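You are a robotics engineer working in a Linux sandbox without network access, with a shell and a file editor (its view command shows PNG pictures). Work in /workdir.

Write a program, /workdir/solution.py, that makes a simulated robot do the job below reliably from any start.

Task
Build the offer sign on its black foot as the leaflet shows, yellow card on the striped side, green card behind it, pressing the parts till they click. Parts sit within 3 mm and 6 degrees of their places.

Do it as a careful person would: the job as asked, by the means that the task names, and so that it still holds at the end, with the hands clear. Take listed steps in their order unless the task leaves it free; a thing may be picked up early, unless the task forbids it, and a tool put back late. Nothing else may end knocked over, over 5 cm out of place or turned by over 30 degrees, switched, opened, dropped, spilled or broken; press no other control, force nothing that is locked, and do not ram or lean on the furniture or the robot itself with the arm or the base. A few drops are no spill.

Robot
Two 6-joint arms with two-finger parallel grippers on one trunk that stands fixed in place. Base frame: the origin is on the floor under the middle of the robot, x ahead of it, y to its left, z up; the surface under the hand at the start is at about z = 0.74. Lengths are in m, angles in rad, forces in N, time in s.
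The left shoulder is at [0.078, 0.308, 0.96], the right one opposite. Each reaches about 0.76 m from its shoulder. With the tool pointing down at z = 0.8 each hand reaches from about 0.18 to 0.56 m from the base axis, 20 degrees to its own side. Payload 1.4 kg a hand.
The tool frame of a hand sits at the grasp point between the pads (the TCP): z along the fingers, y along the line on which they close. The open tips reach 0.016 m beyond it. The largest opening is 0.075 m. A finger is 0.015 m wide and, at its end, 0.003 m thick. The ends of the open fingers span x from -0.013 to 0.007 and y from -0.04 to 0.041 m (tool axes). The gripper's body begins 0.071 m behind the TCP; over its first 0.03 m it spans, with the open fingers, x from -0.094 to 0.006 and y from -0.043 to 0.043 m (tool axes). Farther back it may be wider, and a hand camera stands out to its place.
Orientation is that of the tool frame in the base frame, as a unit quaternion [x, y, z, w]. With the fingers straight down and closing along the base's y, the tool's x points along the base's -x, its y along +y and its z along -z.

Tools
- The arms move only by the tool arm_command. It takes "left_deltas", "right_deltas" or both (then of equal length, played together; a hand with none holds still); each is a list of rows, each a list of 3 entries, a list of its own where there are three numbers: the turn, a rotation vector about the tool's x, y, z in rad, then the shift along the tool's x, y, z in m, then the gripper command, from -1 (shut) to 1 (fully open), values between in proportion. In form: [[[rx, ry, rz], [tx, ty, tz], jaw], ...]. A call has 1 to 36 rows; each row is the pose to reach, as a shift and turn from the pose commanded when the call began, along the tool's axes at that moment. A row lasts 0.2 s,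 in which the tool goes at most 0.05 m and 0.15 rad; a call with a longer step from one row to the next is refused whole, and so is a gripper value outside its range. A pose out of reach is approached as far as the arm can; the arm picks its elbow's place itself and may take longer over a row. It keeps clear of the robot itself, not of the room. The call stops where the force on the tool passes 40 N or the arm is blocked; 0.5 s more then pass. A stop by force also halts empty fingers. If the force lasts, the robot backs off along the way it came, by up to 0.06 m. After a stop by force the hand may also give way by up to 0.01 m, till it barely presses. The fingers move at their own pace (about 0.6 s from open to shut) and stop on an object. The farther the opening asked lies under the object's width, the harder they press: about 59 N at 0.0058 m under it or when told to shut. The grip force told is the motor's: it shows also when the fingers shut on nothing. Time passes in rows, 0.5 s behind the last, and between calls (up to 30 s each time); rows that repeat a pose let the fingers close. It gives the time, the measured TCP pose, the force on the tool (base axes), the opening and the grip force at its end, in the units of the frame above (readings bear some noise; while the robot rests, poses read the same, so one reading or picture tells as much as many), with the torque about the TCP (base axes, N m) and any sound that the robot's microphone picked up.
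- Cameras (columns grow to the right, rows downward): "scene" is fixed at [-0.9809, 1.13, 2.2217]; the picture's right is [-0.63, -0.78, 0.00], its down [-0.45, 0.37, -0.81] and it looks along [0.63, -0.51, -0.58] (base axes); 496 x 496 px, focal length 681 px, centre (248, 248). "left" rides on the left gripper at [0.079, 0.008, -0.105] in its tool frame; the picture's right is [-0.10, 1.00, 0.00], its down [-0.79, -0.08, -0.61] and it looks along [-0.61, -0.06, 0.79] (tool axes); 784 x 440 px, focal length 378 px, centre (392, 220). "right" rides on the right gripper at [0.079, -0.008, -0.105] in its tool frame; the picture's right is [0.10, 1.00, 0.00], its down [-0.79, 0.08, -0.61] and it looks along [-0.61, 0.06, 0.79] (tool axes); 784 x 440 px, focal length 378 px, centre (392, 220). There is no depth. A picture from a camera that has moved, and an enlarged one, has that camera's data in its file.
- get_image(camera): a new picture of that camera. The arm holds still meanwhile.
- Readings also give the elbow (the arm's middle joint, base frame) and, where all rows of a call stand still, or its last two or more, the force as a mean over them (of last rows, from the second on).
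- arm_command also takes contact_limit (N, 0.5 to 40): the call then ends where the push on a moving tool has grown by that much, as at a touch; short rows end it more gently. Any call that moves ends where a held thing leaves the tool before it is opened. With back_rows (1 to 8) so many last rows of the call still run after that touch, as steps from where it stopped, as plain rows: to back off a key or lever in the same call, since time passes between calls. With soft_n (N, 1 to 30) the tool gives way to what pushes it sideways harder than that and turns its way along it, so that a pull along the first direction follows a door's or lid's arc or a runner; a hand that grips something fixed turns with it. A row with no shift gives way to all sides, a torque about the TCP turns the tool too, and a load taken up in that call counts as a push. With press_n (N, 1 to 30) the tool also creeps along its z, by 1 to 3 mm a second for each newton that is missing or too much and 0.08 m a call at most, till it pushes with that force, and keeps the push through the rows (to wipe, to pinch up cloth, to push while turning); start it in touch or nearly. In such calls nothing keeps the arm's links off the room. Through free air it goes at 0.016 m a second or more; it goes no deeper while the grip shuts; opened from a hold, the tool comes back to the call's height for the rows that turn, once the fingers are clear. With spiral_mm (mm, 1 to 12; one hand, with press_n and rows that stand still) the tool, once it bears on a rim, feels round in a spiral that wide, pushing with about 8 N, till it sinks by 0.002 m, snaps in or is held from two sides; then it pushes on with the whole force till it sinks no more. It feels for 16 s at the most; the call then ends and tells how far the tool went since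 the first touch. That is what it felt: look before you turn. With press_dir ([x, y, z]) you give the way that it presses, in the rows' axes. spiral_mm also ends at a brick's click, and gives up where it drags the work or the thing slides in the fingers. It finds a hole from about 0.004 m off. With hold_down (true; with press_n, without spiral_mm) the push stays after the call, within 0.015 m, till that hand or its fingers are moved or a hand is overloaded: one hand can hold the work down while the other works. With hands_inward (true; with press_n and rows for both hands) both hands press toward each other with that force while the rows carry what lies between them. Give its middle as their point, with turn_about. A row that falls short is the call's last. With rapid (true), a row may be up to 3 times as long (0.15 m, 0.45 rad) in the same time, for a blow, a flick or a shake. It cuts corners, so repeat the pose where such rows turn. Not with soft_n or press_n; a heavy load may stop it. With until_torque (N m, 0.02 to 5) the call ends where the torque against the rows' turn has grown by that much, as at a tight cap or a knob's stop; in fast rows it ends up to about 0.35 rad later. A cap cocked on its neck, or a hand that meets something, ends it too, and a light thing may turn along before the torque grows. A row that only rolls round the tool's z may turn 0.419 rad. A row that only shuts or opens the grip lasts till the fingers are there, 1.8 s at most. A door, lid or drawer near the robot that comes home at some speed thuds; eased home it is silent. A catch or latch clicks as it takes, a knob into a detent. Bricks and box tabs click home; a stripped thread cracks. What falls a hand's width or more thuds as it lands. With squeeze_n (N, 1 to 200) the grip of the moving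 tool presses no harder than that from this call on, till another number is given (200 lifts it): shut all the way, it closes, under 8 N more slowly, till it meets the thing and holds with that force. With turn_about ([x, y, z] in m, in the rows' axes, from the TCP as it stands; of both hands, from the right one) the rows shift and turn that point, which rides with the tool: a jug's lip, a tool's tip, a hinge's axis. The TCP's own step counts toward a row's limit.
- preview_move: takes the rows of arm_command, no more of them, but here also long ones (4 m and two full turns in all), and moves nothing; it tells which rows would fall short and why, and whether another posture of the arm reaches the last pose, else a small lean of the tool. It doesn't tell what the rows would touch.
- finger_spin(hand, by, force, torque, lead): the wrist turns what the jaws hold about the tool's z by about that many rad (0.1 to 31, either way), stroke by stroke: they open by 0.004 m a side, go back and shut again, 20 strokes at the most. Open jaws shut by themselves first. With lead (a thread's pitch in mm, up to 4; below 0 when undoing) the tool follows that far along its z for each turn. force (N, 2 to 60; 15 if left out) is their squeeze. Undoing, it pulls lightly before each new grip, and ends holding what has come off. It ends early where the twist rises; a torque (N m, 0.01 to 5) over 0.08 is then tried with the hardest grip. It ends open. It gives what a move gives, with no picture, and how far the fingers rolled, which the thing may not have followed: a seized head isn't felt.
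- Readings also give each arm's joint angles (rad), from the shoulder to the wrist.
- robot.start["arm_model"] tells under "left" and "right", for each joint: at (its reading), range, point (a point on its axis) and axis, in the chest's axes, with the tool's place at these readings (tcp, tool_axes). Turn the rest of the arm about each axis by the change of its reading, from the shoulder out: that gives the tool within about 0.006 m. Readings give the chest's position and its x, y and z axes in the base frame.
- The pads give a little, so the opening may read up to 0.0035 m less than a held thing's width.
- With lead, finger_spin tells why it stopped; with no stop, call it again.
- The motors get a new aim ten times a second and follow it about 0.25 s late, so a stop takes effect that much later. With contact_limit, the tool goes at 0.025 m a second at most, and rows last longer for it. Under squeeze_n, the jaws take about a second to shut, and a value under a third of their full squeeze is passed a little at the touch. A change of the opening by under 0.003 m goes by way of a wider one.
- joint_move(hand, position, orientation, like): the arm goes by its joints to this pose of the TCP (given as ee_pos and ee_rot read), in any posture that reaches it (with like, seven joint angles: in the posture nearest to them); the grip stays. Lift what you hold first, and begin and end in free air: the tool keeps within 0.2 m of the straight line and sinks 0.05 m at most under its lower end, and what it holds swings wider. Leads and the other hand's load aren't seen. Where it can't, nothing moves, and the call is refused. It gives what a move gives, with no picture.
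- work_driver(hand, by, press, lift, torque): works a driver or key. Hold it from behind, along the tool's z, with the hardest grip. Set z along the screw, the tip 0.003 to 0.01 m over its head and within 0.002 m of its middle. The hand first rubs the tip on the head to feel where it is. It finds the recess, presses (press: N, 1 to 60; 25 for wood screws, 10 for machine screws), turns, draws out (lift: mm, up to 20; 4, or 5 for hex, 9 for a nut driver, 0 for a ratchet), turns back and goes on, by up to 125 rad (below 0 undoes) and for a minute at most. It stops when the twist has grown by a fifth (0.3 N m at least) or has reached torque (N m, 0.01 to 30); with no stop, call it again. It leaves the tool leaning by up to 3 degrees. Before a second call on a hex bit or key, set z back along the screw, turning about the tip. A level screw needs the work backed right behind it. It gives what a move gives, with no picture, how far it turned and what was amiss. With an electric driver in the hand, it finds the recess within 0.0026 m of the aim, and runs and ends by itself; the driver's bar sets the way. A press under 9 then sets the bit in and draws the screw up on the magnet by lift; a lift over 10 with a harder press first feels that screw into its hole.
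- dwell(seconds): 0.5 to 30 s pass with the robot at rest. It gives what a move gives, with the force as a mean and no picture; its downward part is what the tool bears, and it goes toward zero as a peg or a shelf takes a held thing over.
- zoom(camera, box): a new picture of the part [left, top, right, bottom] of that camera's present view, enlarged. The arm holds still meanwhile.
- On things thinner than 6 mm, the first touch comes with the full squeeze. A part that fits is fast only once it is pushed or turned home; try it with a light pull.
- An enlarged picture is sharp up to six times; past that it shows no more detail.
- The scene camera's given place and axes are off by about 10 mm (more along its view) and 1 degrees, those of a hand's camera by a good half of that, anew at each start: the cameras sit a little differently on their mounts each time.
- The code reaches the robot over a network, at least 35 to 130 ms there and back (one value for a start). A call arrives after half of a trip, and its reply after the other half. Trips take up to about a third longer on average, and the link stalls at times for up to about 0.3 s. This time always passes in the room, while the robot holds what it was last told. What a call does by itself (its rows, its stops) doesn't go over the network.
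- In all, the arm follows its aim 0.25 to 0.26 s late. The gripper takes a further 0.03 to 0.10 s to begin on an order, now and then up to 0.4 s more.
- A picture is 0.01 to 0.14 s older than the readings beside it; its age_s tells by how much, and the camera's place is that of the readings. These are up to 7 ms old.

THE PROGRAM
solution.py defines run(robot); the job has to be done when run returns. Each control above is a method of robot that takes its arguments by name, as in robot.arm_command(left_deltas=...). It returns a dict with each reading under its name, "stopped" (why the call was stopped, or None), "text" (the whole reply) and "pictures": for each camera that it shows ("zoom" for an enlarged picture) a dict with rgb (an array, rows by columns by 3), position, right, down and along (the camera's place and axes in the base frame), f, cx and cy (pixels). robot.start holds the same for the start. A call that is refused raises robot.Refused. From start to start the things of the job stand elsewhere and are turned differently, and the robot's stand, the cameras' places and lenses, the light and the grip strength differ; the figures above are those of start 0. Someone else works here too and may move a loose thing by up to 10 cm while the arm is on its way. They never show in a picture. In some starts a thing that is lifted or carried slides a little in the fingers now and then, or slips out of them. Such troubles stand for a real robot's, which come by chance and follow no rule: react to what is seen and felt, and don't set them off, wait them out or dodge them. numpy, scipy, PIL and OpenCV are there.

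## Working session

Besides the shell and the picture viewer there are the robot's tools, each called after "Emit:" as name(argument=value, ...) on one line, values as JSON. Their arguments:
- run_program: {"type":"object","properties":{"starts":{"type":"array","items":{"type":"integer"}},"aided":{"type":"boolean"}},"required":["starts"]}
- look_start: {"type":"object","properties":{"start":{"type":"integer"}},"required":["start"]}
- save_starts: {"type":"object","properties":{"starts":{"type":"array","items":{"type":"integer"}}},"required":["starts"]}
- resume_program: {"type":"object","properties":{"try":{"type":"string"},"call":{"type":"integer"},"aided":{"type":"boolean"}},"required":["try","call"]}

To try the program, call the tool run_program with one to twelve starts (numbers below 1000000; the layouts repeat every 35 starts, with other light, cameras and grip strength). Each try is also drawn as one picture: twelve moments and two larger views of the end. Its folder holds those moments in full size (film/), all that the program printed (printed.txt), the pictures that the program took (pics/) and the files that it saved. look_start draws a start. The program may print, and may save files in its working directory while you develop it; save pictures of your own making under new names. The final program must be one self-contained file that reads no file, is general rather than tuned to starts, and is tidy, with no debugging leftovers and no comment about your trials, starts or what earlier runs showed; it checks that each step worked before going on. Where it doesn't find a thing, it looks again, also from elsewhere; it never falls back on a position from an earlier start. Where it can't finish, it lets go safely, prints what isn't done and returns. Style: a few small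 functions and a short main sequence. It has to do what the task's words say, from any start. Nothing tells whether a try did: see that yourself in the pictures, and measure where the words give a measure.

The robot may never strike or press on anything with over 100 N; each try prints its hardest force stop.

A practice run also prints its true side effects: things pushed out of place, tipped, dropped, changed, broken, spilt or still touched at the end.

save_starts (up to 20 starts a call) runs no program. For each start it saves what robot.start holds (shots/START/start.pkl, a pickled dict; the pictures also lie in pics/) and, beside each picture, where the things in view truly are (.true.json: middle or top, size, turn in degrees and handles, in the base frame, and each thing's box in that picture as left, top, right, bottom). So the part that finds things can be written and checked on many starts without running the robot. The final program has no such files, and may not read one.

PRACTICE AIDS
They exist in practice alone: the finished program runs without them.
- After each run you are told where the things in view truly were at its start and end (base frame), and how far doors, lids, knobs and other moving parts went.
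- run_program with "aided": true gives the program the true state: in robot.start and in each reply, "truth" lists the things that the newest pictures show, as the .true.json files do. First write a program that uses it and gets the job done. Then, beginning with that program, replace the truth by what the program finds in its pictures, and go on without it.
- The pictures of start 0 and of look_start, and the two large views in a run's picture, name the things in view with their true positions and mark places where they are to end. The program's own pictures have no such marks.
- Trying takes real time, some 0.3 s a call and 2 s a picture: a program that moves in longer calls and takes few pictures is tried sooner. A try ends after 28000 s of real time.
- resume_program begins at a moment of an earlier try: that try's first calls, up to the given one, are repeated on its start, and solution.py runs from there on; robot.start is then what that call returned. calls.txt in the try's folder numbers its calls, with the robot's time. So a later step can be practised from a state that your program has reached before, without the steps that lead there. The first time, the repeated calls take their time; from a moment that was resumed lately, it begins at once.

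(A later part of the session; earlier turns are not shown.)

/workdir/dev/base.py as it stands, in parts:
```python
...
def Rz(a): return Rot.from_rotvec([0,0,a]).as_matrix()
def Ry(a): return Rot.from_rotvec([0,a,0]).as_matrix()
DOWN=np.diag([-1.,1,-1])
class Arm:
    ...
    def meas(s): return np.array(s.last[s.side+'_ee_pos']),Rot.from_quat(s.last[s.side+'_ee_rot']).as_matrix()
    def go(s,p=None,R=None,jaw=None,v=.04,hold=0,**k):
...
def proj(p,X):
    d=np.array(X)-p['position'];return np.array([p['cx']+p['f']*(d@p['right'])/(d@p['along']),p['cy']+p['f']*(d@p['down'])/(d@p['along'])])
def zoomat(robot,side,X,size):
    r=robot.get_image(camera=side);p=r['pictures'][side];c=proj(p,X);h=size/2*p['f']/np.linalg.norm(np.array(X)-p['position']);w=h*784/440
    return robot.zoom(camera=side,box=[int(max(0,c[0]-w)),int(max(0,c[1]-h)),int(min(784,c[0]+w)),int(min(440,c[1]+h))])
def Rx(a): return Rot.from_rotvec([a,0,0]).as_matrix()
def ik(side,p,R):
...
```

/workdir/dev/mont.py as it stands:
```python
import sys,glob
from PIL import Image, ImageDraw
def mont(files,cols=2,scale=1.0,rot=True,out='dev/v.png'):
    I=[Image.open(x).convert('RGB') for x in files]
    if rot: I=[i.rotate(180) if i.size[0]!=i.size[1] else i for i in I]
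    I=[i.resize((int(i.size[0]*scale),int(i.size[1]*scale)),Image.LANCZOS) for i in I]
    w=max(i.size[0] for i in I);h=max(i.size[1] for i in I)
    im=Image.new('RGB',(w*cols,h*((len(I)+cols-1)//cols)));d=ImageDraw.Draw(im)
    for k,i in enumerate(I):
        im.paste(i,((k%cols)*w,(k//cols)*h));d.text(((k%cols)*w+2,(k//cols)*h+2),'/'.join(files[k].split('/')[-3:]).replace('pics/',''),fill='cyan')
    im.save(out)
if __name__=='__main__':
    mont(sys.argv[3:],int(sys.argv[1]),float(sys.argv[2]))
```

View /workdir/dev/v.png

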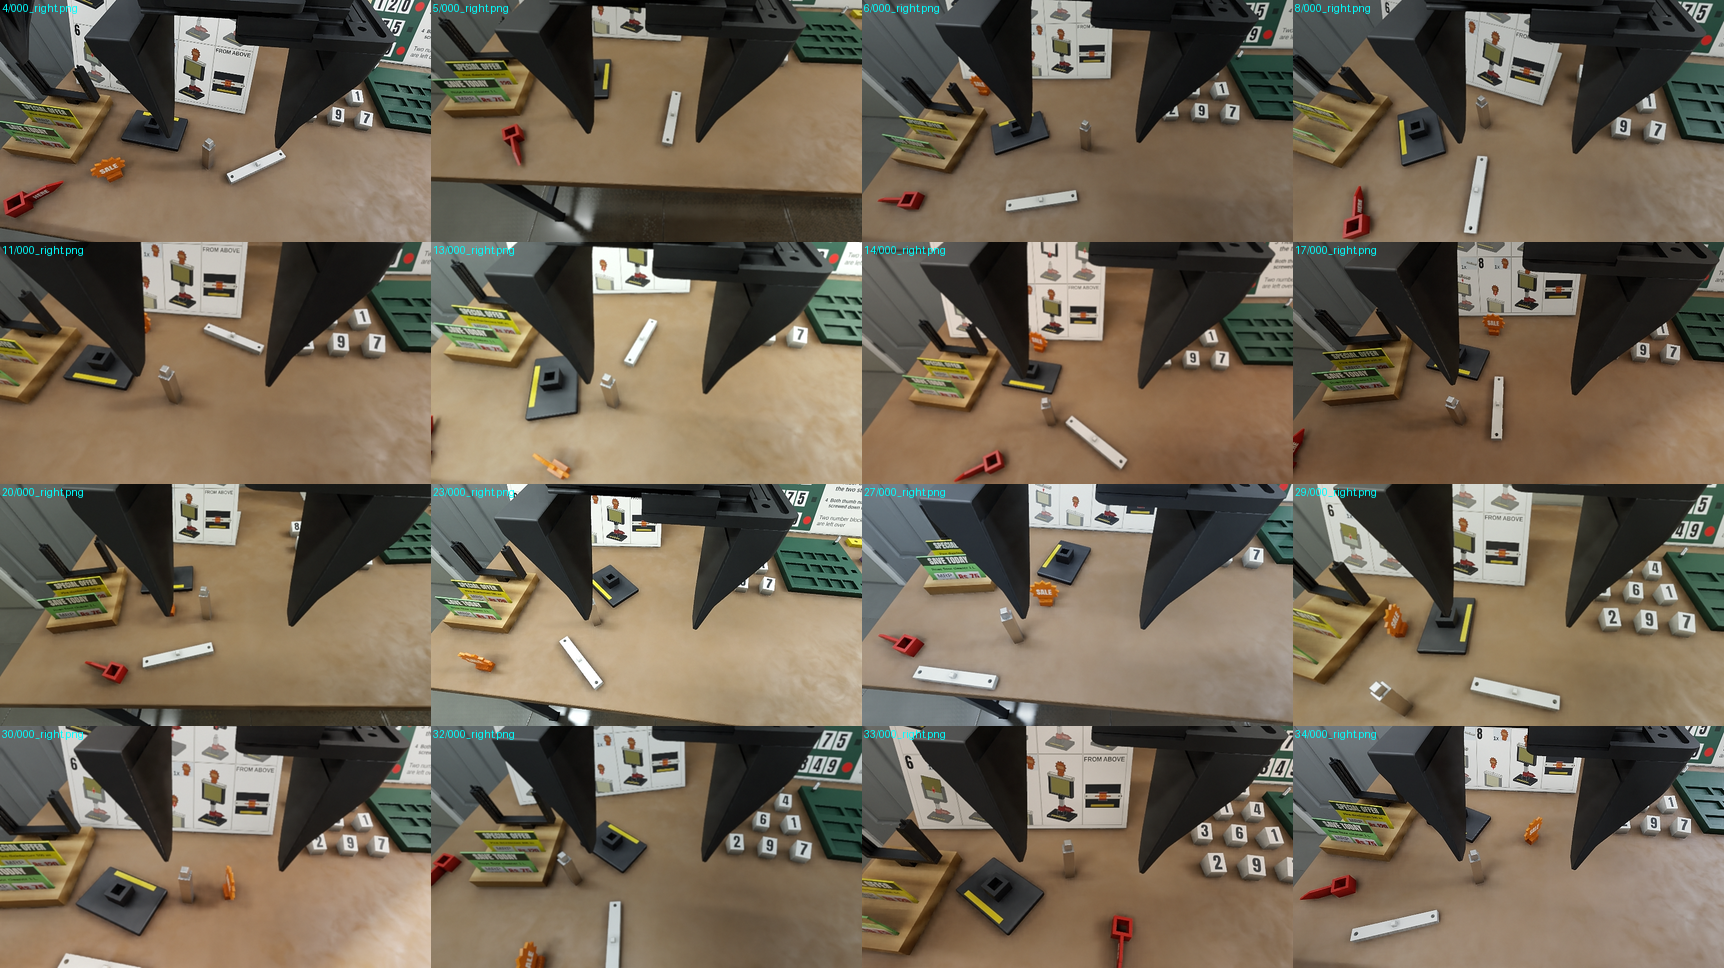

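```bash
cd /workdir; head -14 runs/007_start0/printed.txt; python3 dev/mont.py 3 0.7 runs/007_start0/pics/0{06,08,12,14}_left.png runs/007_start0/pics/0{09,19,23,25}_right.png; python3 -c "
exec(open('dev/base.py').read())
print(ik('right',[0.5131, -0.1022, 0.7761],Rot.from_quat([-0.044, 0.988, 0.005, 0.151]).as_matrix()))
"
```

```text
right cmd [ 0.3  -0.35  0.96] err [-1.  -0.9 -0.9] [-0.46  0.23 -0.11] F [1.3, 0.5, 0.2] None []
left cmd [0.35 0.25 1.  ] err [-1.6  0.6  0.4] [-0.1   0.17 -0.13] F [0.1, 0.3, 0.4] None []
no ik [0.573, 0.049, 0.84] -0.1 0.3
no ik [0.573, 0.049, 0.84] -0.7 0.1
no ik [0.573, 0.049, 0.85] -1.57 0.2
no ik [0.569, -0.005, 0.86] -1.57 0.2
no ik [0.577, 0.103, 0.86] -1.57 -0.2
no ik [0.49, 0.05, 0.79] -2.2 0.1
no ik [0.49, 0.05, 0.79] -1.64 0.0
no ik [0.55, 0.05, 0.79] -1.64 0.2
left cmd [0.33 0.2  0.95] err [-1.   1.2 -0.6] [0.27 0.06 0.11] F [-0.8, -0.6, -0.6] None []
right cmd [ 0.33 -0.15  0.92] err [-1.5 -0.6  0.2] [0.34 0.23 0.23] F [-2.2, -0.8, -0.3] None []
right cmd [ 0.33 -0.15  0.92] err [-0.5 -0.7  0.3] [0.11 0.11 0.11] F [-0.5, 0.4, -1.2] None []
right cmd [ 0.33 -0.15  0.92] err [ 0.9 -1.5 -1.3] [ 0.    0.32 -0.28] F [2.8, 1.8, 1.3] None []
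[ 0.41773768  0.94108498  1.26264948  0.65107633 -0.0997702  -0.31431095]
```

View /workdir/dev/v.png

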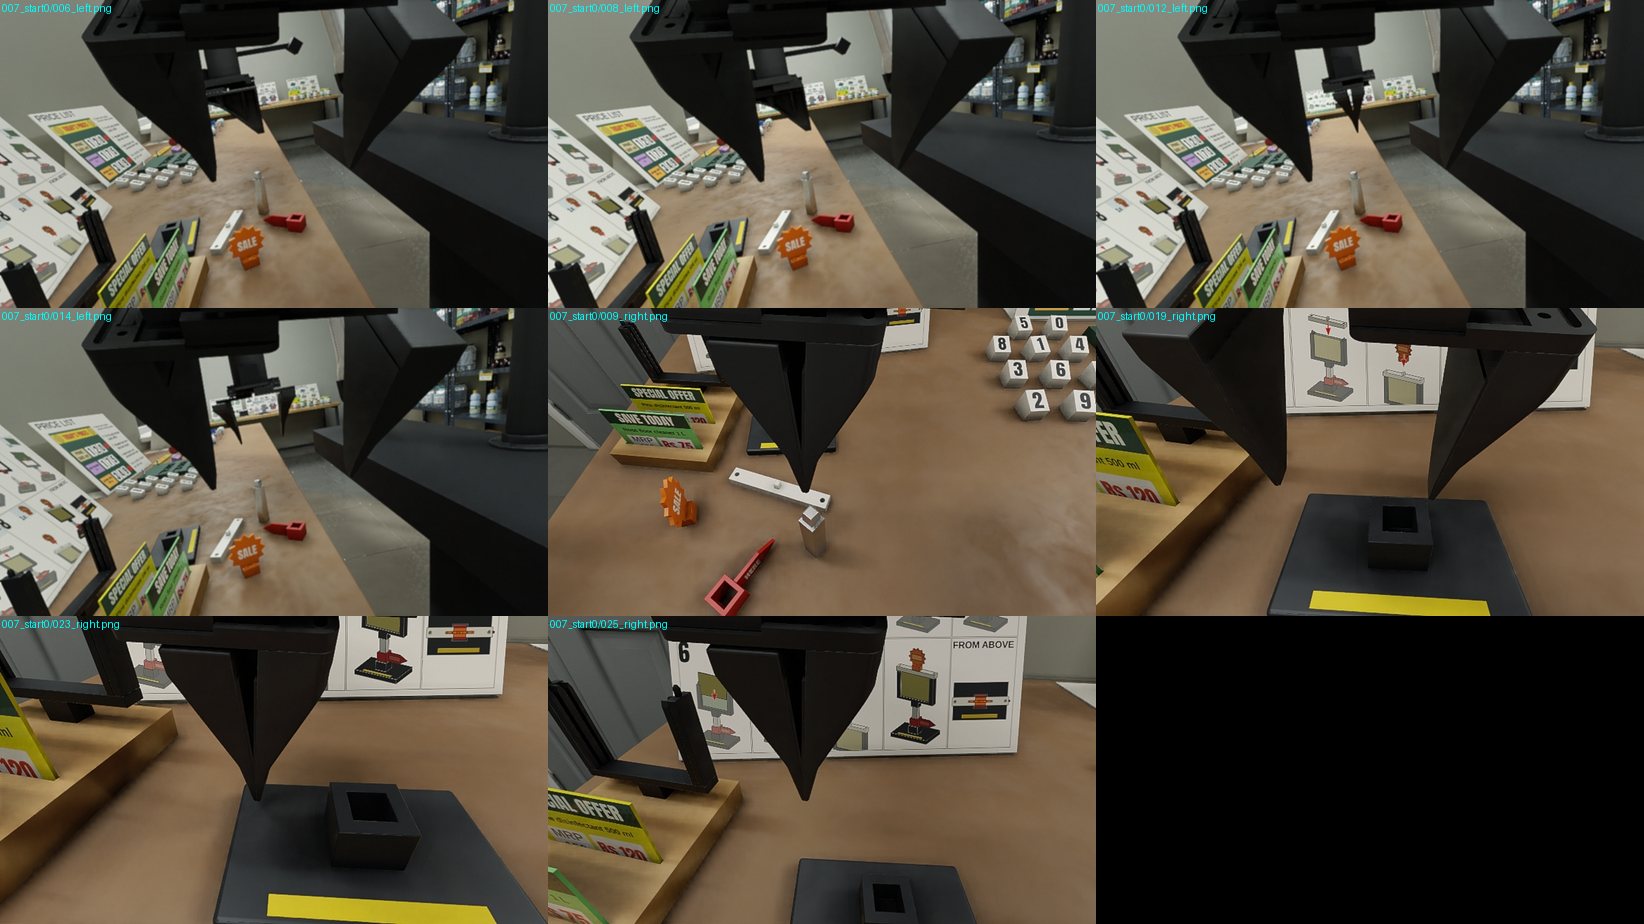

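```bash
cd /workdir; cat >> dev/base.py <<'E'
CAMP=np.array([.079,0,-.105])
def viewfrom(a,X,az,el,dist,size,up=0.):
    """camera at azimuth az / elevation el (deg) from X"""
    X=np.array(X);d=-np.array([np.cos(np.radians(el))*np.cos(np.radians(az)),np.cos(np.radians(el))*np.sin(np.radians(az)),np.sin(np.radians(el))]);C=X-d*dist
    best=None
    for yaw in np.radians(np.arange(-180,180,10)):
      for tilt in np.radians(np.arange(-20,70,5)):
       for roll in np.radians(np.arange(-40,41,10)):
        R=Rz(yaw)@Ry(-tilt)@Rx(roll)@DOWN;v=R.T@d;ang=np.degrees(np.arctan2(-v[0],v[2]))
        if not(16<ang<26) or abs(v[1])>.3:continue
        p=C-R@CAMP
        if p[2]<.9+up or ik(a.side,p,R) is None:continue
        c=abs(roll)+abs(v[1])*2+abs(ang-21)*.02+.2*Rot.from_matrix(R@a.R.T).magnitude()
        if best is None or c<best[0]:best=(c,p,R)
    if best is None:print('no view',X,az,el);return
    a.last=a.r.joint_move(hand=a.side,position=list(best[1]),orientation=list(Rot.from_matrix(best[2]).as_quat()));a.p,a.R=best[1:]
    print(a.last['stopped'],(a.meas()[0]-a.p).round(4))
    zoomat(a.r,a.side,X,size)
E
cat dev/base.py > solution.py; cat >> solution.py <<'E'
def run(robot):
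    a=Arm(robot,'right');b=Arm(robot,'left')
    a.go([.3,-.4,.96])
    F=[.44,.23,.83]
    viewfrom(b,F,180,35,.26,.14)
    viewfrom(b,F,150,50,.24,.14)
    viewfrom(b,F,90,65,.24,.14)
    viewfrom(b,[.44,.175,.865],90,60,.2,.035)
    viewfrom(b,[.44,.175,.865],90,88,.2,.035)
    viewfrom(b,[.44,.175,.865],140,45,.2,.035)
    viewfrom(b,[.44,.23,.79],110,75,.26,.07)
    viewfrom(b,[.37,.23,.79],30,70,.27,.15)
    viewfrom(b,[.37,.23,.79],90,60,.27,.15)
    viewfrom(b,[.35,.23,.79],180,60,.27,.15)
    b.go(b.p+[0,0,.03])
    R=Rz(-1.57)@Ry(-.7)@DOWN
    b.last=robot.joint_move(hand='left',position=[.33,.2,1.05],orientation=list(Rot.from_matrix(R).as_quat()));b.p=np.array([.33,.2,1.05]);b.R=R
    a.go([.33,-.15,.88],DOWN)
    zoomat(robot,'left',[.35,-.15,.96],.26)
    a.go([.33,-.15,.88],Rz(1.57)@DOWN)
    zoomat(robot,'left',[.33,-.15,.96],.26)
    a.go(jaw=-1,hold=4)
    zoomat(robot,'left',[.33,-.15,.92],.14)
E
```

```text
(no output)
```

Emit:
run_program(starts=[4], aided=true)

```text
start 4: the program ran to its end; ended at 27 s after 42 calls; force stops 0; side effects: none; picture: runs/008_start4/film.png
truly, at the start (base frame, m): sign foot middle [0.411, 0.039, 0.757], turned 87.0 degrees; pointer arrow middle [0.247, 0.187, 0.751], turned -45.0 degrees; green offer card middle [0.333, 0.227, 0.782], turned -90.0 degrees; yellow offer card middle [0.378, 0.227, 0.782], turned -90.0 degrees; sign stem middle [0.351, -0.082, 0.784], turned -122.0 degrees; card frame middle [0.442, 0.227, 0.817], turned -90.0 degrees; top rail middle [0.361, -0.177, 0.75], turned 124.0 degrees; sale star middle [0.301, 0.082, 0.771], turned -52.0 degrees; parts block middle [0.392, 0.227, 0.758], turned -90.0 degrees; offer sign leaflet middle [0.597, 0.057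, 0.873], turned -93.0 degrees; number two block middle [0.51, -0.294, 0.756], turned -85.0 degrees; number nine block middle [0.51, -0.357, 0.756], turned -94.0 degrees
truly, at the end (base frame, m): sign foot middle [0.411, 0.039, 0.757], turned 87.0 degrees; pointer arrow middle [0.247, 0.187, 0.751], turned -45.0 degrees; green offer card middle [0.333, 0.227, 0.782], turned -90.0 degrees; yellow offer card middle [0.378, 0.227, 0.782], turned -90.0 degrees; sign stem middle [0.351, -0.082, 0.784], turned -122.0 degrees; card frame middle [0.442, 0.227, 0.817], turned -90.0 degrees; top rail middle [0.361, -0.177, 0.75], turned 124.0 degrees; sale star middle [0.301, 0.082, 0.771], turned -52.0 degrees; number two block middle [0.51, -0.294, 0.756], turned -85.0 degrees; number nine block middle [0.51, -0.357, 0.756], turned -94.0 degrees; parts block middle [0.392, 0.227, 0.758], turned -90.0 degrees; number three block middle [0.582, -0.294, 0.756], turned -91.0 degrees; offer sign leaflet middle [0.597, 0.057, 0.873], turned -93.0 degrees; number seven block middle [0.51, -0.42, 0.756], turned -99.0 degrees; number six block middle [0.582, -0.357, 0.756], turned -94.0 degrees; number one block middle [0.582, -0.42, 0.756], turned -83.0 degrees
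right cmd [ 0.3  -0.4   0.96] err [-3.3 -2.4  1.6] [-0.46  0.23 -0.11] F [-2.2, 1.6, -1.3] None []
None [ 0.002  -0.0024  0.0007]
None [-0.0021 -0.0006 -0.    ]
None [-0.0017  0.0004  0.001 ]
None [-0.0009  0.0007  0.0008]
None [-0.0011 -0.0009  0.0001]
None [ 0.0031 -0.0004  0.0007]
None [-0.0016  0.002   0.0013]
None [ 0.0019  0.0001 -0.0008]
None [ 0.0016  0.0002 -0.    ]
None [ 0.0008 -0.0003 -0.0005]
left cmd [0.311  0.23   0.9641] err [-0.2 -0.1 -0.1] [0.   0.36 0.  ] F [0.2, 0.1, -1.2] None []
right cmd [ 0.33 -0.15  0.88] err [-2.   1.   1.8] [ 0.34 -0.11  0.11] F [-3.0, -1.9, 0.2] None []
right cmd [ 0.33 -0.15  0.88] err [-0.4 -0.5 -1.6] [-0.24  0.24 -0.44] F [-2.0, -1.0, -0.7] None []
right cmd [ 0.33 -0.15  0.88] err [-0.6 -0.2 -1.5] [-0.24  0.24 -0.12] F [-0.2, -0.6, -0.1] None []
```

```bash
cd /workdir; python3 dev/mont.py 3 0.8 runs/008_start4/pics/*zoom.png
```

```text
(no output)
```

View /workdir/dev/v.png

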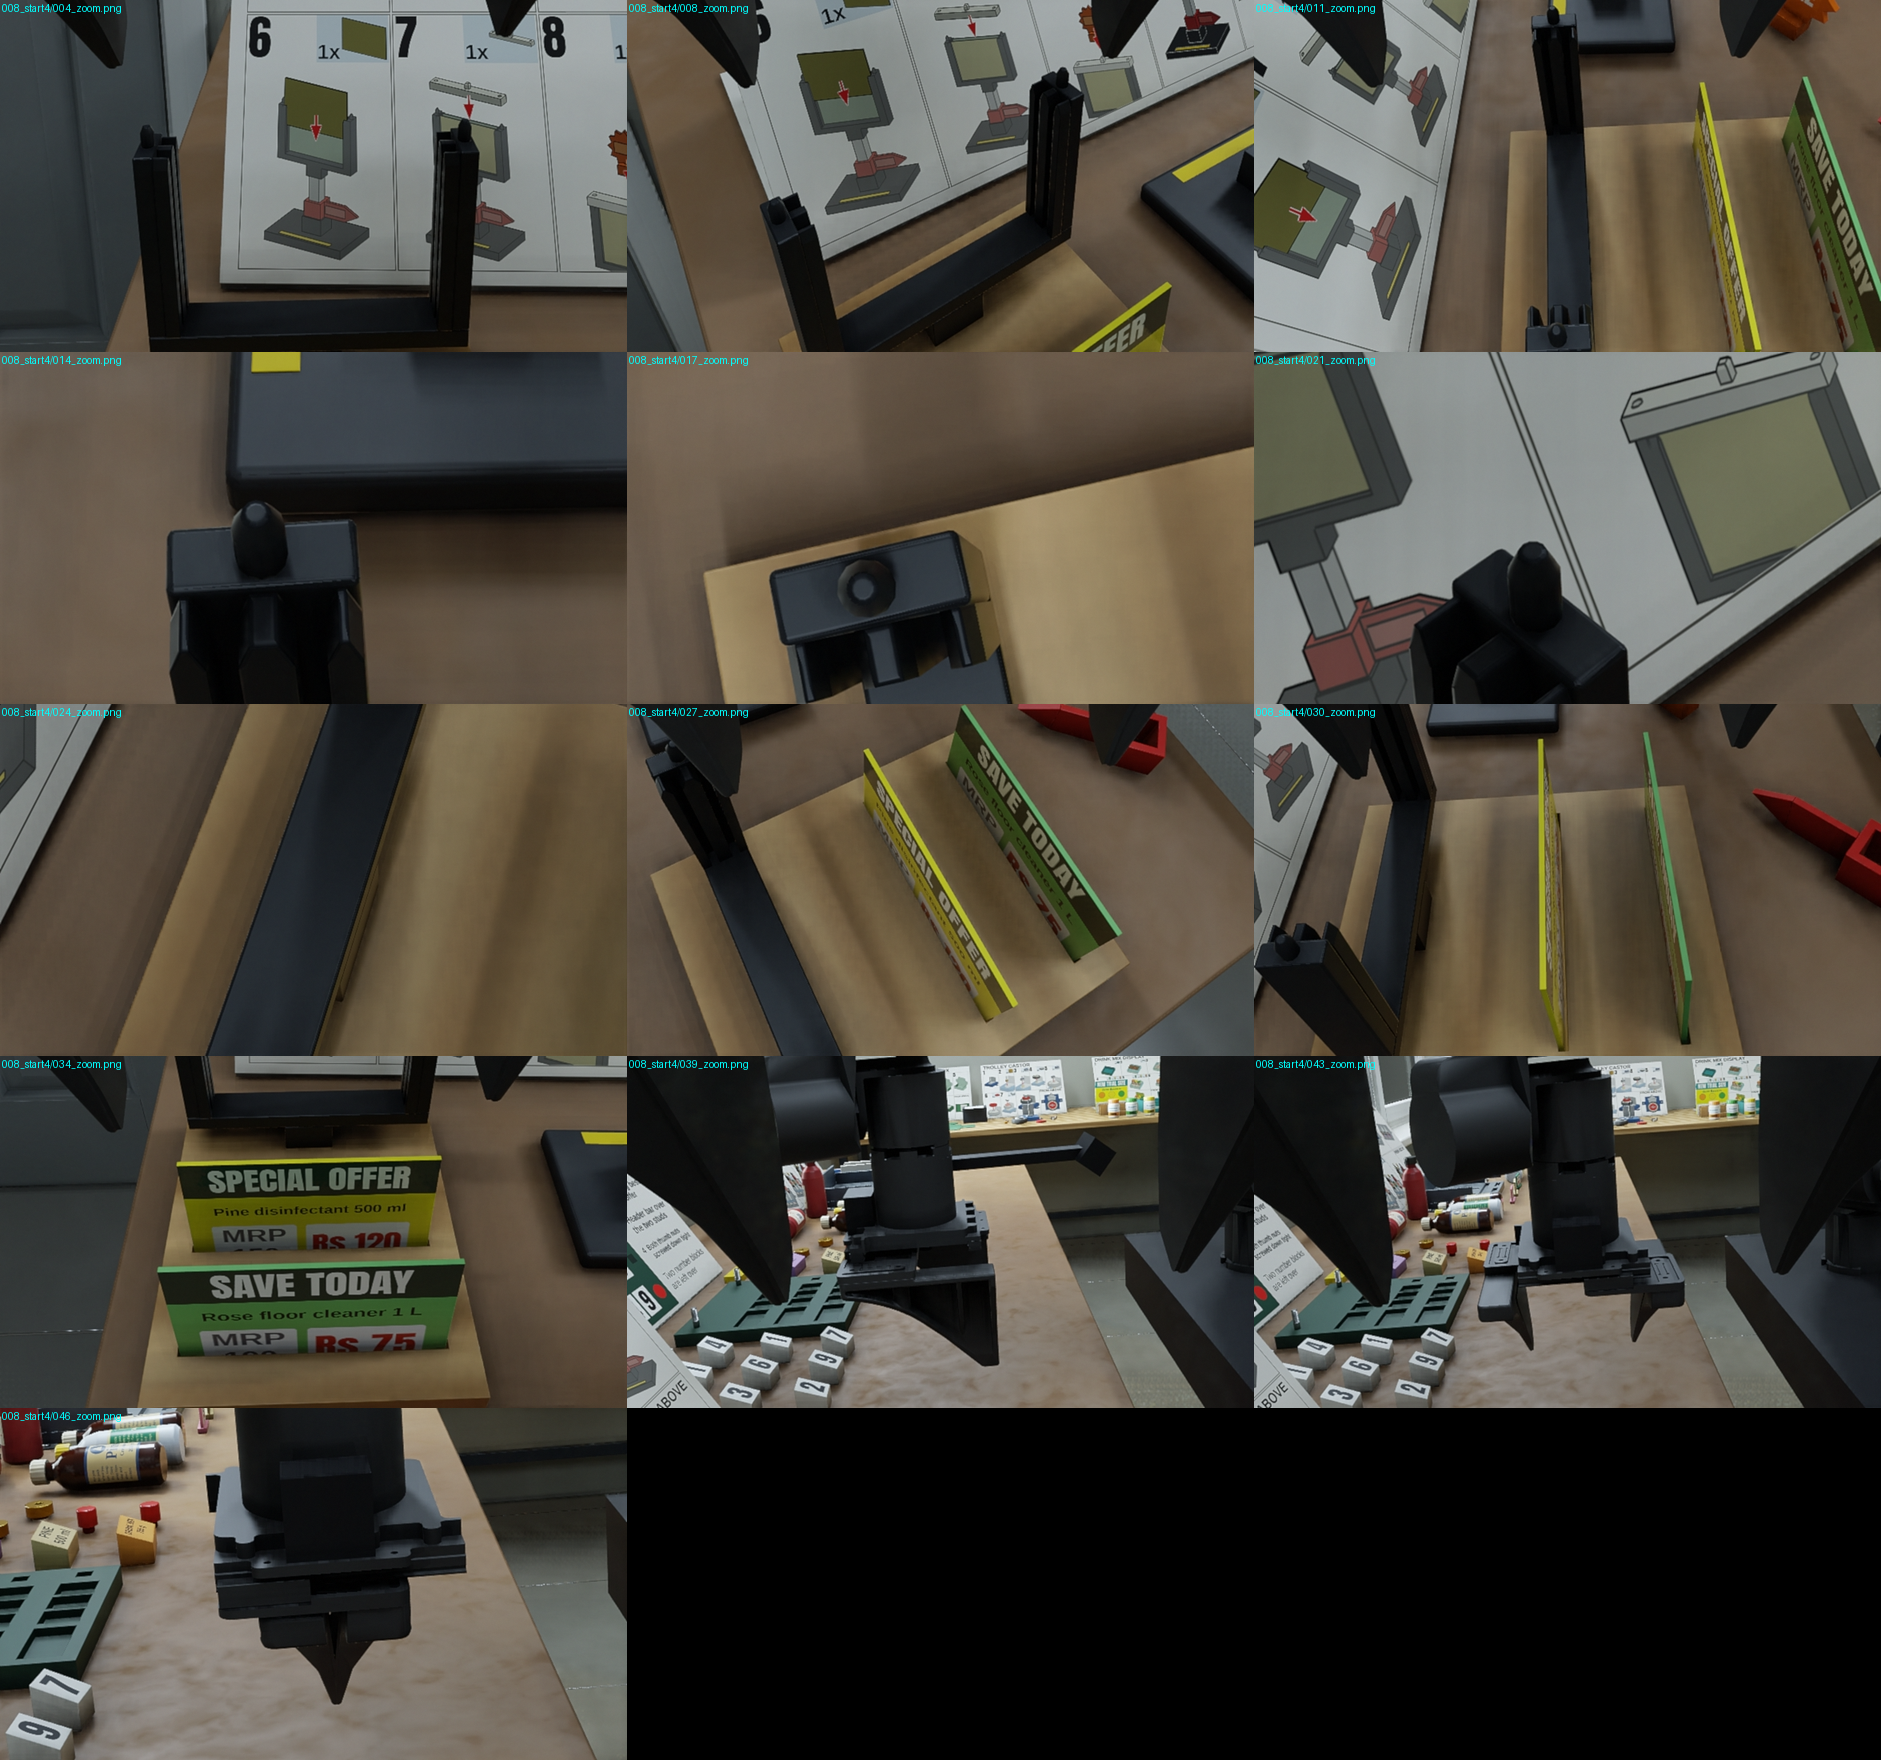

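```bash
cd /workdir; cat dev/base.py > solution.py; cat >> solution.py <<'E'
LOG=[]
def snap(a,X=None,size=None,tag=''):
    r=a.r.get_image(camera=a.side);p=r['pictures'][a.side]
    rec=dict(side=a.side,tag=tag,pic=p,q=r[a.side+'_joint angles'] if a.side+'_joint angles' in r else a.last[a.side+'_joint angles'],w=a.last[a.side+'_gripper_width'],pos=a.last[a.side+'_ee_pos'],rot=a.last[a.side+'_ee_rot'])
    LOG.append(rec)
    if X is not None:
        c=proj(p,X);h=size/2*p['f']/np.linalg.norm(np.array(X)-p['position']);w=h*784/440
        z=a.r.zoom(camera=a.side,box=[int(max(0,c[0]-w)),int(max(0,c[1]-h)),int(min(784,c[0]+w)),int(min(440,c[1]+h))])
        rec['zoom']=z['pictures']['zoom']
def zoomat(robot,side,X,size): snap(ARMS[side],X,size,TAG[0])
ARMS={};TAG=['']
def run(robot):
    a=Arm(robot,'right');b=Arm(robot,'left');ARMS.update(right=a,left=b)
    T={t['name']:t for t in robot.start['truth']}
    print(list(robot.get_image(camera='left')))
    b.go([.25,.42,.96])
    for arm,other in((a,b),(b,a)):
        arm.go([.3,-.1 if arm is a else .1,.95],DOWN)
        for j in (1,0,-.8,-1,1):
            arm.go(jaw=j,hold=5);TAG[0]='finger';snap(arm,arm.p+[0,0,.005],.075,'finger')
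        for n,size in (('sign foot',.14),('sign stem',.12),('pointer arrow',.09),('top rail',.13),('sale star',.09),('card frame',.16),('parts block',.2)):
            TAG[0]=n;X=np.array(T[n]['centre']);az0=np.degrees(np.arctan2((.3 if arm is b else -.3)-X[1],.06-X[0]))
            for daz,el in ((-40,55),(35,45),(0,80)):
                viewfrom(arm,X,az0+daz,el,.3 if el<80 else .27,size,up=.0)
        arm.go(arm.p+[0,0,.02])
        p=[.25,.42*(1 if arm is b else -1),.96];arm.last=robot.joint_move(hand=arm.side,position=p,orientation=[0,1,0,0]);arm.p=np.array(p);arm.R=DOWN
    pickle.dump((robot.start['truth'],LOG),open('log.pkl','wb'))
E
sed -i 's/np.arange(-180,180,10)/np.arange(-130,130,10)/; s/np.arange(-40,41,10)/np.arange(-20,21,20)/' solution.py
```

```text
(no output)
```

Emit:
run_program(starts=[4,16], aided=true)

```text
start 4: the program ran to its end; ended at 98 s after 158 calls; force stops 0; side effects: none; picture: runs/009_start4/film.png
truly, at the start (base frame, m): sign foot middle [0.411, 0.039, 0.757], turned 87.0 degrees; pointer arrow middle [0.247, 0.187, 0.751], turned -45.0 degrees; green offer card middle [0.333, 0.227, 0.782], turned -90.0 degrees; yellow offer card middle [0.378, 0.227, 0.782], turned -90.0 degrees; sign stem middle [0.351, -0.082, 0.784], turned -122.0 degrees; card frame middle [0.442, 0.227, 0.817], turned -90.0 degrees; top rail middle [0.361, -0.177, 0.75], turned 124.0 degrees; sale star middle [0.301, 0.082, 0.771], turned -52.0 degrees; parts block middle [0.392, 0.227, 0.758], turned -90.0 degrees; offer sign leaflet middle [0.597, 0.057, 0.873], turned -93.0 degrees; number two block middle [0.51, -0.294, 0.756], turned -85.0 degrees; number nine block middle [0.51, -0.357, 0.756], turned -94.0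 degrees
truly, at the end (base frame, m): sign foot middle [0.411, 0.039, 0.757], turned 87.0 degrees; pointer arrow middle [0.247, 0.187, 0.751], turned -45.0 degrees; green offer card middle [0.333, 0.227, 0.782], turned -90.0 degrees; yellow offer card middle [0.378, 0.227, 0.782], turned -90.0 degrees; sign stem middle [0.351, -0.082, 0.784], turned -122.0 degrees; card frame middle [0.442, 0.227, 0.817], turned -90.0 degrees; top rail middle [0.361, -0.177, 0.75], turned 124.0 degrees; sale star middle [0.301, 0.082, 0.771], turned -52.0 degrees; parts block middle [0.392, 0.227, 0.758], turned -90.0 degrees; number seven block middle [0.51, -0.42, 0.756], turned -99.0 degrees; number nine block middle [0.51, -0.357, 0.756], turned -94.0 degrees; number two block middle [0.51, -0.294, 0.756], turned -85.0 degrees; number one block middle [0.582, -0.42, 0.756], turned -83.0 degrees; number six block middle [0.582, -0.357, 0.756], turned -94.0 degrees; number three block middle [0.582, -0.294, 0.756], turned -91.0 degrees
] None []
right cmd [ 0.3  -0.1   0.95] err [-0.1 -0.7  1. ] [-0.11  0.    0.  ] F [-0.3, -0.9, 0.6] None []
right cmd [ 0.3  -0.1   0.95] err [ 0.  -0.5  1.2] [-0.11  0.    0.11] F [0.0, -0.3, 0.3] None []
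right cmd [ 0.3  -0.1   0.95] err [-0.1 -0.3  1.2] [-0.11  0.    0.11] F [0.6, -0.2, 0.4] None []
right cmd [ 0.3  -0.1   0.95] err [ 0.1 -0.6  1.2] [-0.11  0.    0.11] F [0.5, 0.0, 0.8] None []
None [0.0001 0.0005 0.0022]
None [ 0.0009 -0.0007 -0.0015]
None [-0.0001  0.0022  0.002 ]
None [ 0.0004  0.0006 -0.0007]
None [-0.      0.0008 -0.0009]
None [-0.0005 -0.0004  0.0012]
None [-0.0039  0.0014  0.0018]
None [ 0.0002 -0.0006 -0.0017]
None [-0.0008 -0.0001 -0.0009]
None [-0.001   0.0004 -0.0001]
None [ 0.     -0.0001  0.0004]
None [-0.0005  0.0003  0.0006]
None [ 0.0006 -0.0011  0.0004]
None [ 0.0007 -0.0001 -0.001 ]
None [-0.0008  0.0005  0.002 ]
None [-0.0015  0.0021  0.0027]
None [-0.0006  0.0002 -0.0014]
no view [0.442 0.227 0.817] -125.9367667834403 80
None [ 0.0005 -0.0004  0.0015]
None [0.0005 0.0013 0.0016]
None [-0.0015  0.0012 -0.0005]
right cmd [0.4205 0.1794 0.9242] err [-1.   1.2  3. ] [ 0.5  -0.57  0.36] F [-2.0, -2.2, -0.3] None []
left cmd [0.3  0.1  0.95] err [-0.8 -0.6  0.8] [-0.46  0.23 -0.23] F [-2.1, 2.5, -0.9] None []
left cmd [0.3  0.1  0.95] err [-0.6 -0.6  0.9] [-0.46  0.23 -0.23] F [-1.6, 0.4, -0.9] None []
left cmd [0.3  0.1  0.95] err [-0.5 -0.4  1.5] [-0.23 -0.11 -0.34] F [-0.1, 0.4, -0.4] None []
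left cmd [0.3  0.1  0.95] err [-0.6 -0.1  1.3] [0.   0.11 0.  ] F [-0.2, 0.5, -0.3] None []
left cmd [0.3  0.1  0.95] err [-0.6 -0.3  1.4] [ 0.    0.11 -0.11] F [0.2, 0.8, 0.5] None []
left cmd [0.3  0.1  0.95] err [-0.1 -0.1  0.5] [0.   0.23 0.  ] F [-1.0, 0.8, 0.8] None []
None [-0.001   0.0007  0.0012]
None [ 0.0007 -0.0002 -0.0008]
None [-0.      0.0019  0.0023]
None [-0.001  -0.0003 -0.0029]
None [ 0.0004 -0.0016 -0.0012]
None [0.0023 0.003  0.001 ]
None [ 0.0005 -0.001   0.0011]
None [ 0.0011 -0.0025  0.0014]
None [-0.0012 -0.0002  0.0003]
None [-0.0005 -0.0019  0.0038]
None [-0.0017  0.0039 -0.0094]
no view [ 0.361 -0.177  0.75 ] 122.2530424303405 80
None [ 0.0018 -0.0006 -0.0003]
None [ 0.0001 -0.0009  0.0006]
None [-0.0013  0.0013  0.0012]
None [ 0.0037  0.0004 -0.0009]
None [ 0.     -0.0003 -0.0004]
None [-0.0019  0.001   0.0011]
None [ 0.0014 -0.0001  0.0001]
None [ 0.0005 -0.0008 -0.0002]
None [-0.0015  0.0006  0.0019]
left cmd [0.4049 0.2267 0.9268] err [-1.5  0.2 -2.3] [ 0.29  0.34 -0.16] F [-3.4, 0.1, -1.8] None []

start 16: the program ran to its end; ended at 89 s after 152 calls; force stops 0; side effects: none; picture: runs/009_start16/film.png
truly, at the start (base frame, m): sign foot middle [0.444, 0.04, 0.757], turned 124.0 degrees; pointer arrow middle [0.281, 0.196, 0.751], turned -11.0 degrees; green offer card middle [0.378, 0.211, 0.782], turned -84.0 degrees; yellow offer card middle [0.423, 0.216, 0.782], turned -84.0 degrees; sign stem middle [0.385, -0.081, 0.784], turned -121.0 degrees; card frame middle [0.486, 0.223, 0.817], turned -84.0 degrees; top rail middle [0.294, -0.027, 0.75], turned 72.0 degrees; sale star middle [0.443, -0.088, 0.771], turned 90.0 degrees; parts block middle [0.436, 0.217, 0.758], turned -84.0 degrees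; number two block middle [0.51, -0.294, 0.756], turned -85.0 degrees; number nine block middle [0.51, -0.357, 0.756], turned -94.0 degrees
truly, at the end (base frame, m): sign foot middle [0.444, 0.04, 0.757], turned 124.0 degrees; pointer arrow middle [0.281, 0.196, 0.751], turned -11.0 degrees; green offer card middle [0.378, 0.211, 0.782], turned -84.0 degrees; yellow offer card middle [0.423, 0.216, 0.782], turned -84.0 degrees; sign stem middle [0.385, -0.081, 0.784], turned -121.0 degrees; card frame middle [0.486, 0.223, 0.817], turned -84.0 degrees; top rail middle [0.294, -0.027, 0.75], turned 72.0 degrees; sale star middle [0.443, -0.088, 0.771], turned 90.0 degrees; number seven block middle [0.51, -0.42, 0.756], turned -99.0 degrees; number nine block middle [0.51, -0.357, 0.756], turned -94.0 degrees; parts block middle [0.436, 0.217, 0.758], turned -84.0 degrees; number two block middle [0.51, -0.294, 0.756], turned -85.0 degrees; number one block middle [0.582, -0.42, 0.756], turned -83.0 degrees; number six block middle [0.582, -0.357, 0.756], turned -94.0 degrees; number three block middle [0.582, -0.294, 0.756], turned -91.0 degrees
 err [-0.8  0.4 -0.8] [-0.11  0.11  0.11] F [0.4, -0.3, 0.3] None []
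right cmd [ 0.3  -0.1   0.95] err [-0.9  0.6 -0.7] [-0.11  0.11  0.11] F [0.5, -0.1, -0.5] None []
right cmd [ 0.3  -0.1   0.95] err [-0.9  0.7 -0.7] [-0.11  0.11  0.11] F [0.1, 0.5, 0.1] None []
right cmd [ 0.3  -0.1   0.95] err [-0.7  0.4 -0.7] [-0.11  0.11  0.11] F [-0.7, 0.9, 0.5] None []
None [-0.0009  0.0003  0.0024]
None [ 0.0001 -0.0003 -0.0012]
None [-0.003   0.0025  0.0015]
None [ 0.0006 -0.0001 -0.0016]
None [ 0.001  -0.0007 -0.0005]
None [-0.0012 -0.0001  0.0013]
None [-0.0018  0.0006  0.0017]
None [ 0.0014  0.001  -0.0012]
no view [0.281 0.196 0.751] -114.0160564416866 80
None [ 0.0001  0.0002 -0.0011]
None [ 0.0009 -0.0001 -0.0007]
None [-0.0006 -0.0009  0.0012]
None [ 0.0008  0.     -0.0025]
None [ 0.0007 -0.     -0.0008]
None [-0.001   0.0008  0.0004]
None [ 0.0009 -0.001  -0.0007]
no view [0.486 0.223 0.817] -94.16390259157231 45
no view [0.486 0.223 0.817] -129.1639025915723 80
None [-0.     -0.0006  0.0032]
None [-0.0007  0.0001 -0.0033]
no view [0.436 0.217 0.758] -126.02737338510362 80
right cmd [0.429  0.1187 0.9244] err [ 0.9  0.2 -0.3] [-0.01  0.01 -0.01] F [4.3, 4.8, 0.6] None []
left cmd [0.3  0.1  0.95] err [ 1.9  0.5 -0.5] [-0.23  0.   -0.11] F [0.6, -1.7, 0.6] None []
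left cmd [0.3  0.1  0.95] err [ 1.7  0.  -0.8] [-0.23 -0.11 -0.23] F [-0.3, -0.1, -0.5] None []
left cmd [0.3  0.1  0.95] err [ 1.6 -0.1 -0.7] [-0.23 -0.11 -0.23] F [-1.4, -0.6, -0.1] None []
left cmd [0.3  0.1  0.95] err [ 1.5 -0.2 -0.7] [-0.23 -0.11 -0.23] F [-0.5, -0.2, 0.4] None []
left cmd [0.3  0.1  0.95] err [ 1.5 -0.2 -0.7] [-0.23 -0.11 -0.23] F [-0.3, 0.0, -0.5] None []
left cmd [0.3  0.1  0.95] err [ 1.7  0.1 -0.7] [-0.23 -0.11 -0.23] F [-0.1, 0.4, 0.5] None []
None [-0.0017  0.0005  0.0012]
None [-0.0004 -0.0015 -0.0013]
None [-0.      0.0007  0.0009]
None [-0.0006 -0.0005 -0.002 ]
None [ 0.0003 -0.0008 -0.0017]
None [0.0022 0.0024 0.0017]
None [ 0.0012 -0.001   0.0003]
None [ 0.     -0.0012  0.0004]
None [-0.002  -0.0003  0.0002]
None [ 0.0002 -0.0006 -0.0003]
None [-0.0002 -0.0006 -0.0007]
None [0.0002 0.0009 0.0017]
None [0.0004 0.0004 0.0034]
None [-0.0007  0.     -0.0036]
None [0.0028 0.0038 0.0024]
None [ 0.0012 -0.0008 -0.0017]
None [ 0.0005 -0.0004 -0.0006]
None [-0.0004  0.0023  0.0002]
None [ 0.0006  0.0004 -0.0005]
None [ 0.     -0.     -0.0003]
None [-0.001   0.0005  0.0011]
left cmd [0.4462 0.2475 0.9268] err [-0.6  0.3 -4.9] [ 0.19 -0.29  0.11] F [4.5, -0.2, 1.0] None []
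```

```bash
cd /workdir; cat > dev/t1.py <<'E'
import pickle,numpy as np
from PIL import Image
T,L=pickle.load(open('runs/009_start4/log.pkl','rb'))
T2,L2=pickle.load(open('runs/009_start16/log.pkl','rb'))
print([ (r['side'],r['w']) for r in L if r['tag']=='finger'])
f=[r for r in L if r['tag']=='finger']
s=[r for r in L+L2 if r['tag']=='sign stem']
def g(a,gam=1): return Image.fromarray((255*(a/255.)**gam).astype(np.uint8))
I=[g(f[0]['zoom']['rgb'],.5),g(f[2]['zoom']['rgb'],.5),g(f[1]['pic']['rgb'],.5),g(f[6]['pic']['rgb'],.5)]
im=Image.new('RGB',(1568,880+330))
for k,i in enumerate(I): im.paste(i,((k%2)*784,(k//2)*440))
for k,r in enumerate(s[:7]): im.paste(g(r['zoom']['rgb']).rotate(180).crop((242,0,542,440)).resize((224,330)),(k*224,880))
im.save('dev/v.png')
E
python3 dev/t1.py
```

```text
[('right', 0.075), ('right', 0.0379), ('right', 0.0078), ('right', 0.0003), ('right', 0.0748), ('left', 0.0752), ('left', 0.0382), ('left', 0.0081), ('left', 0.0), ('left', 0.0752)]
```

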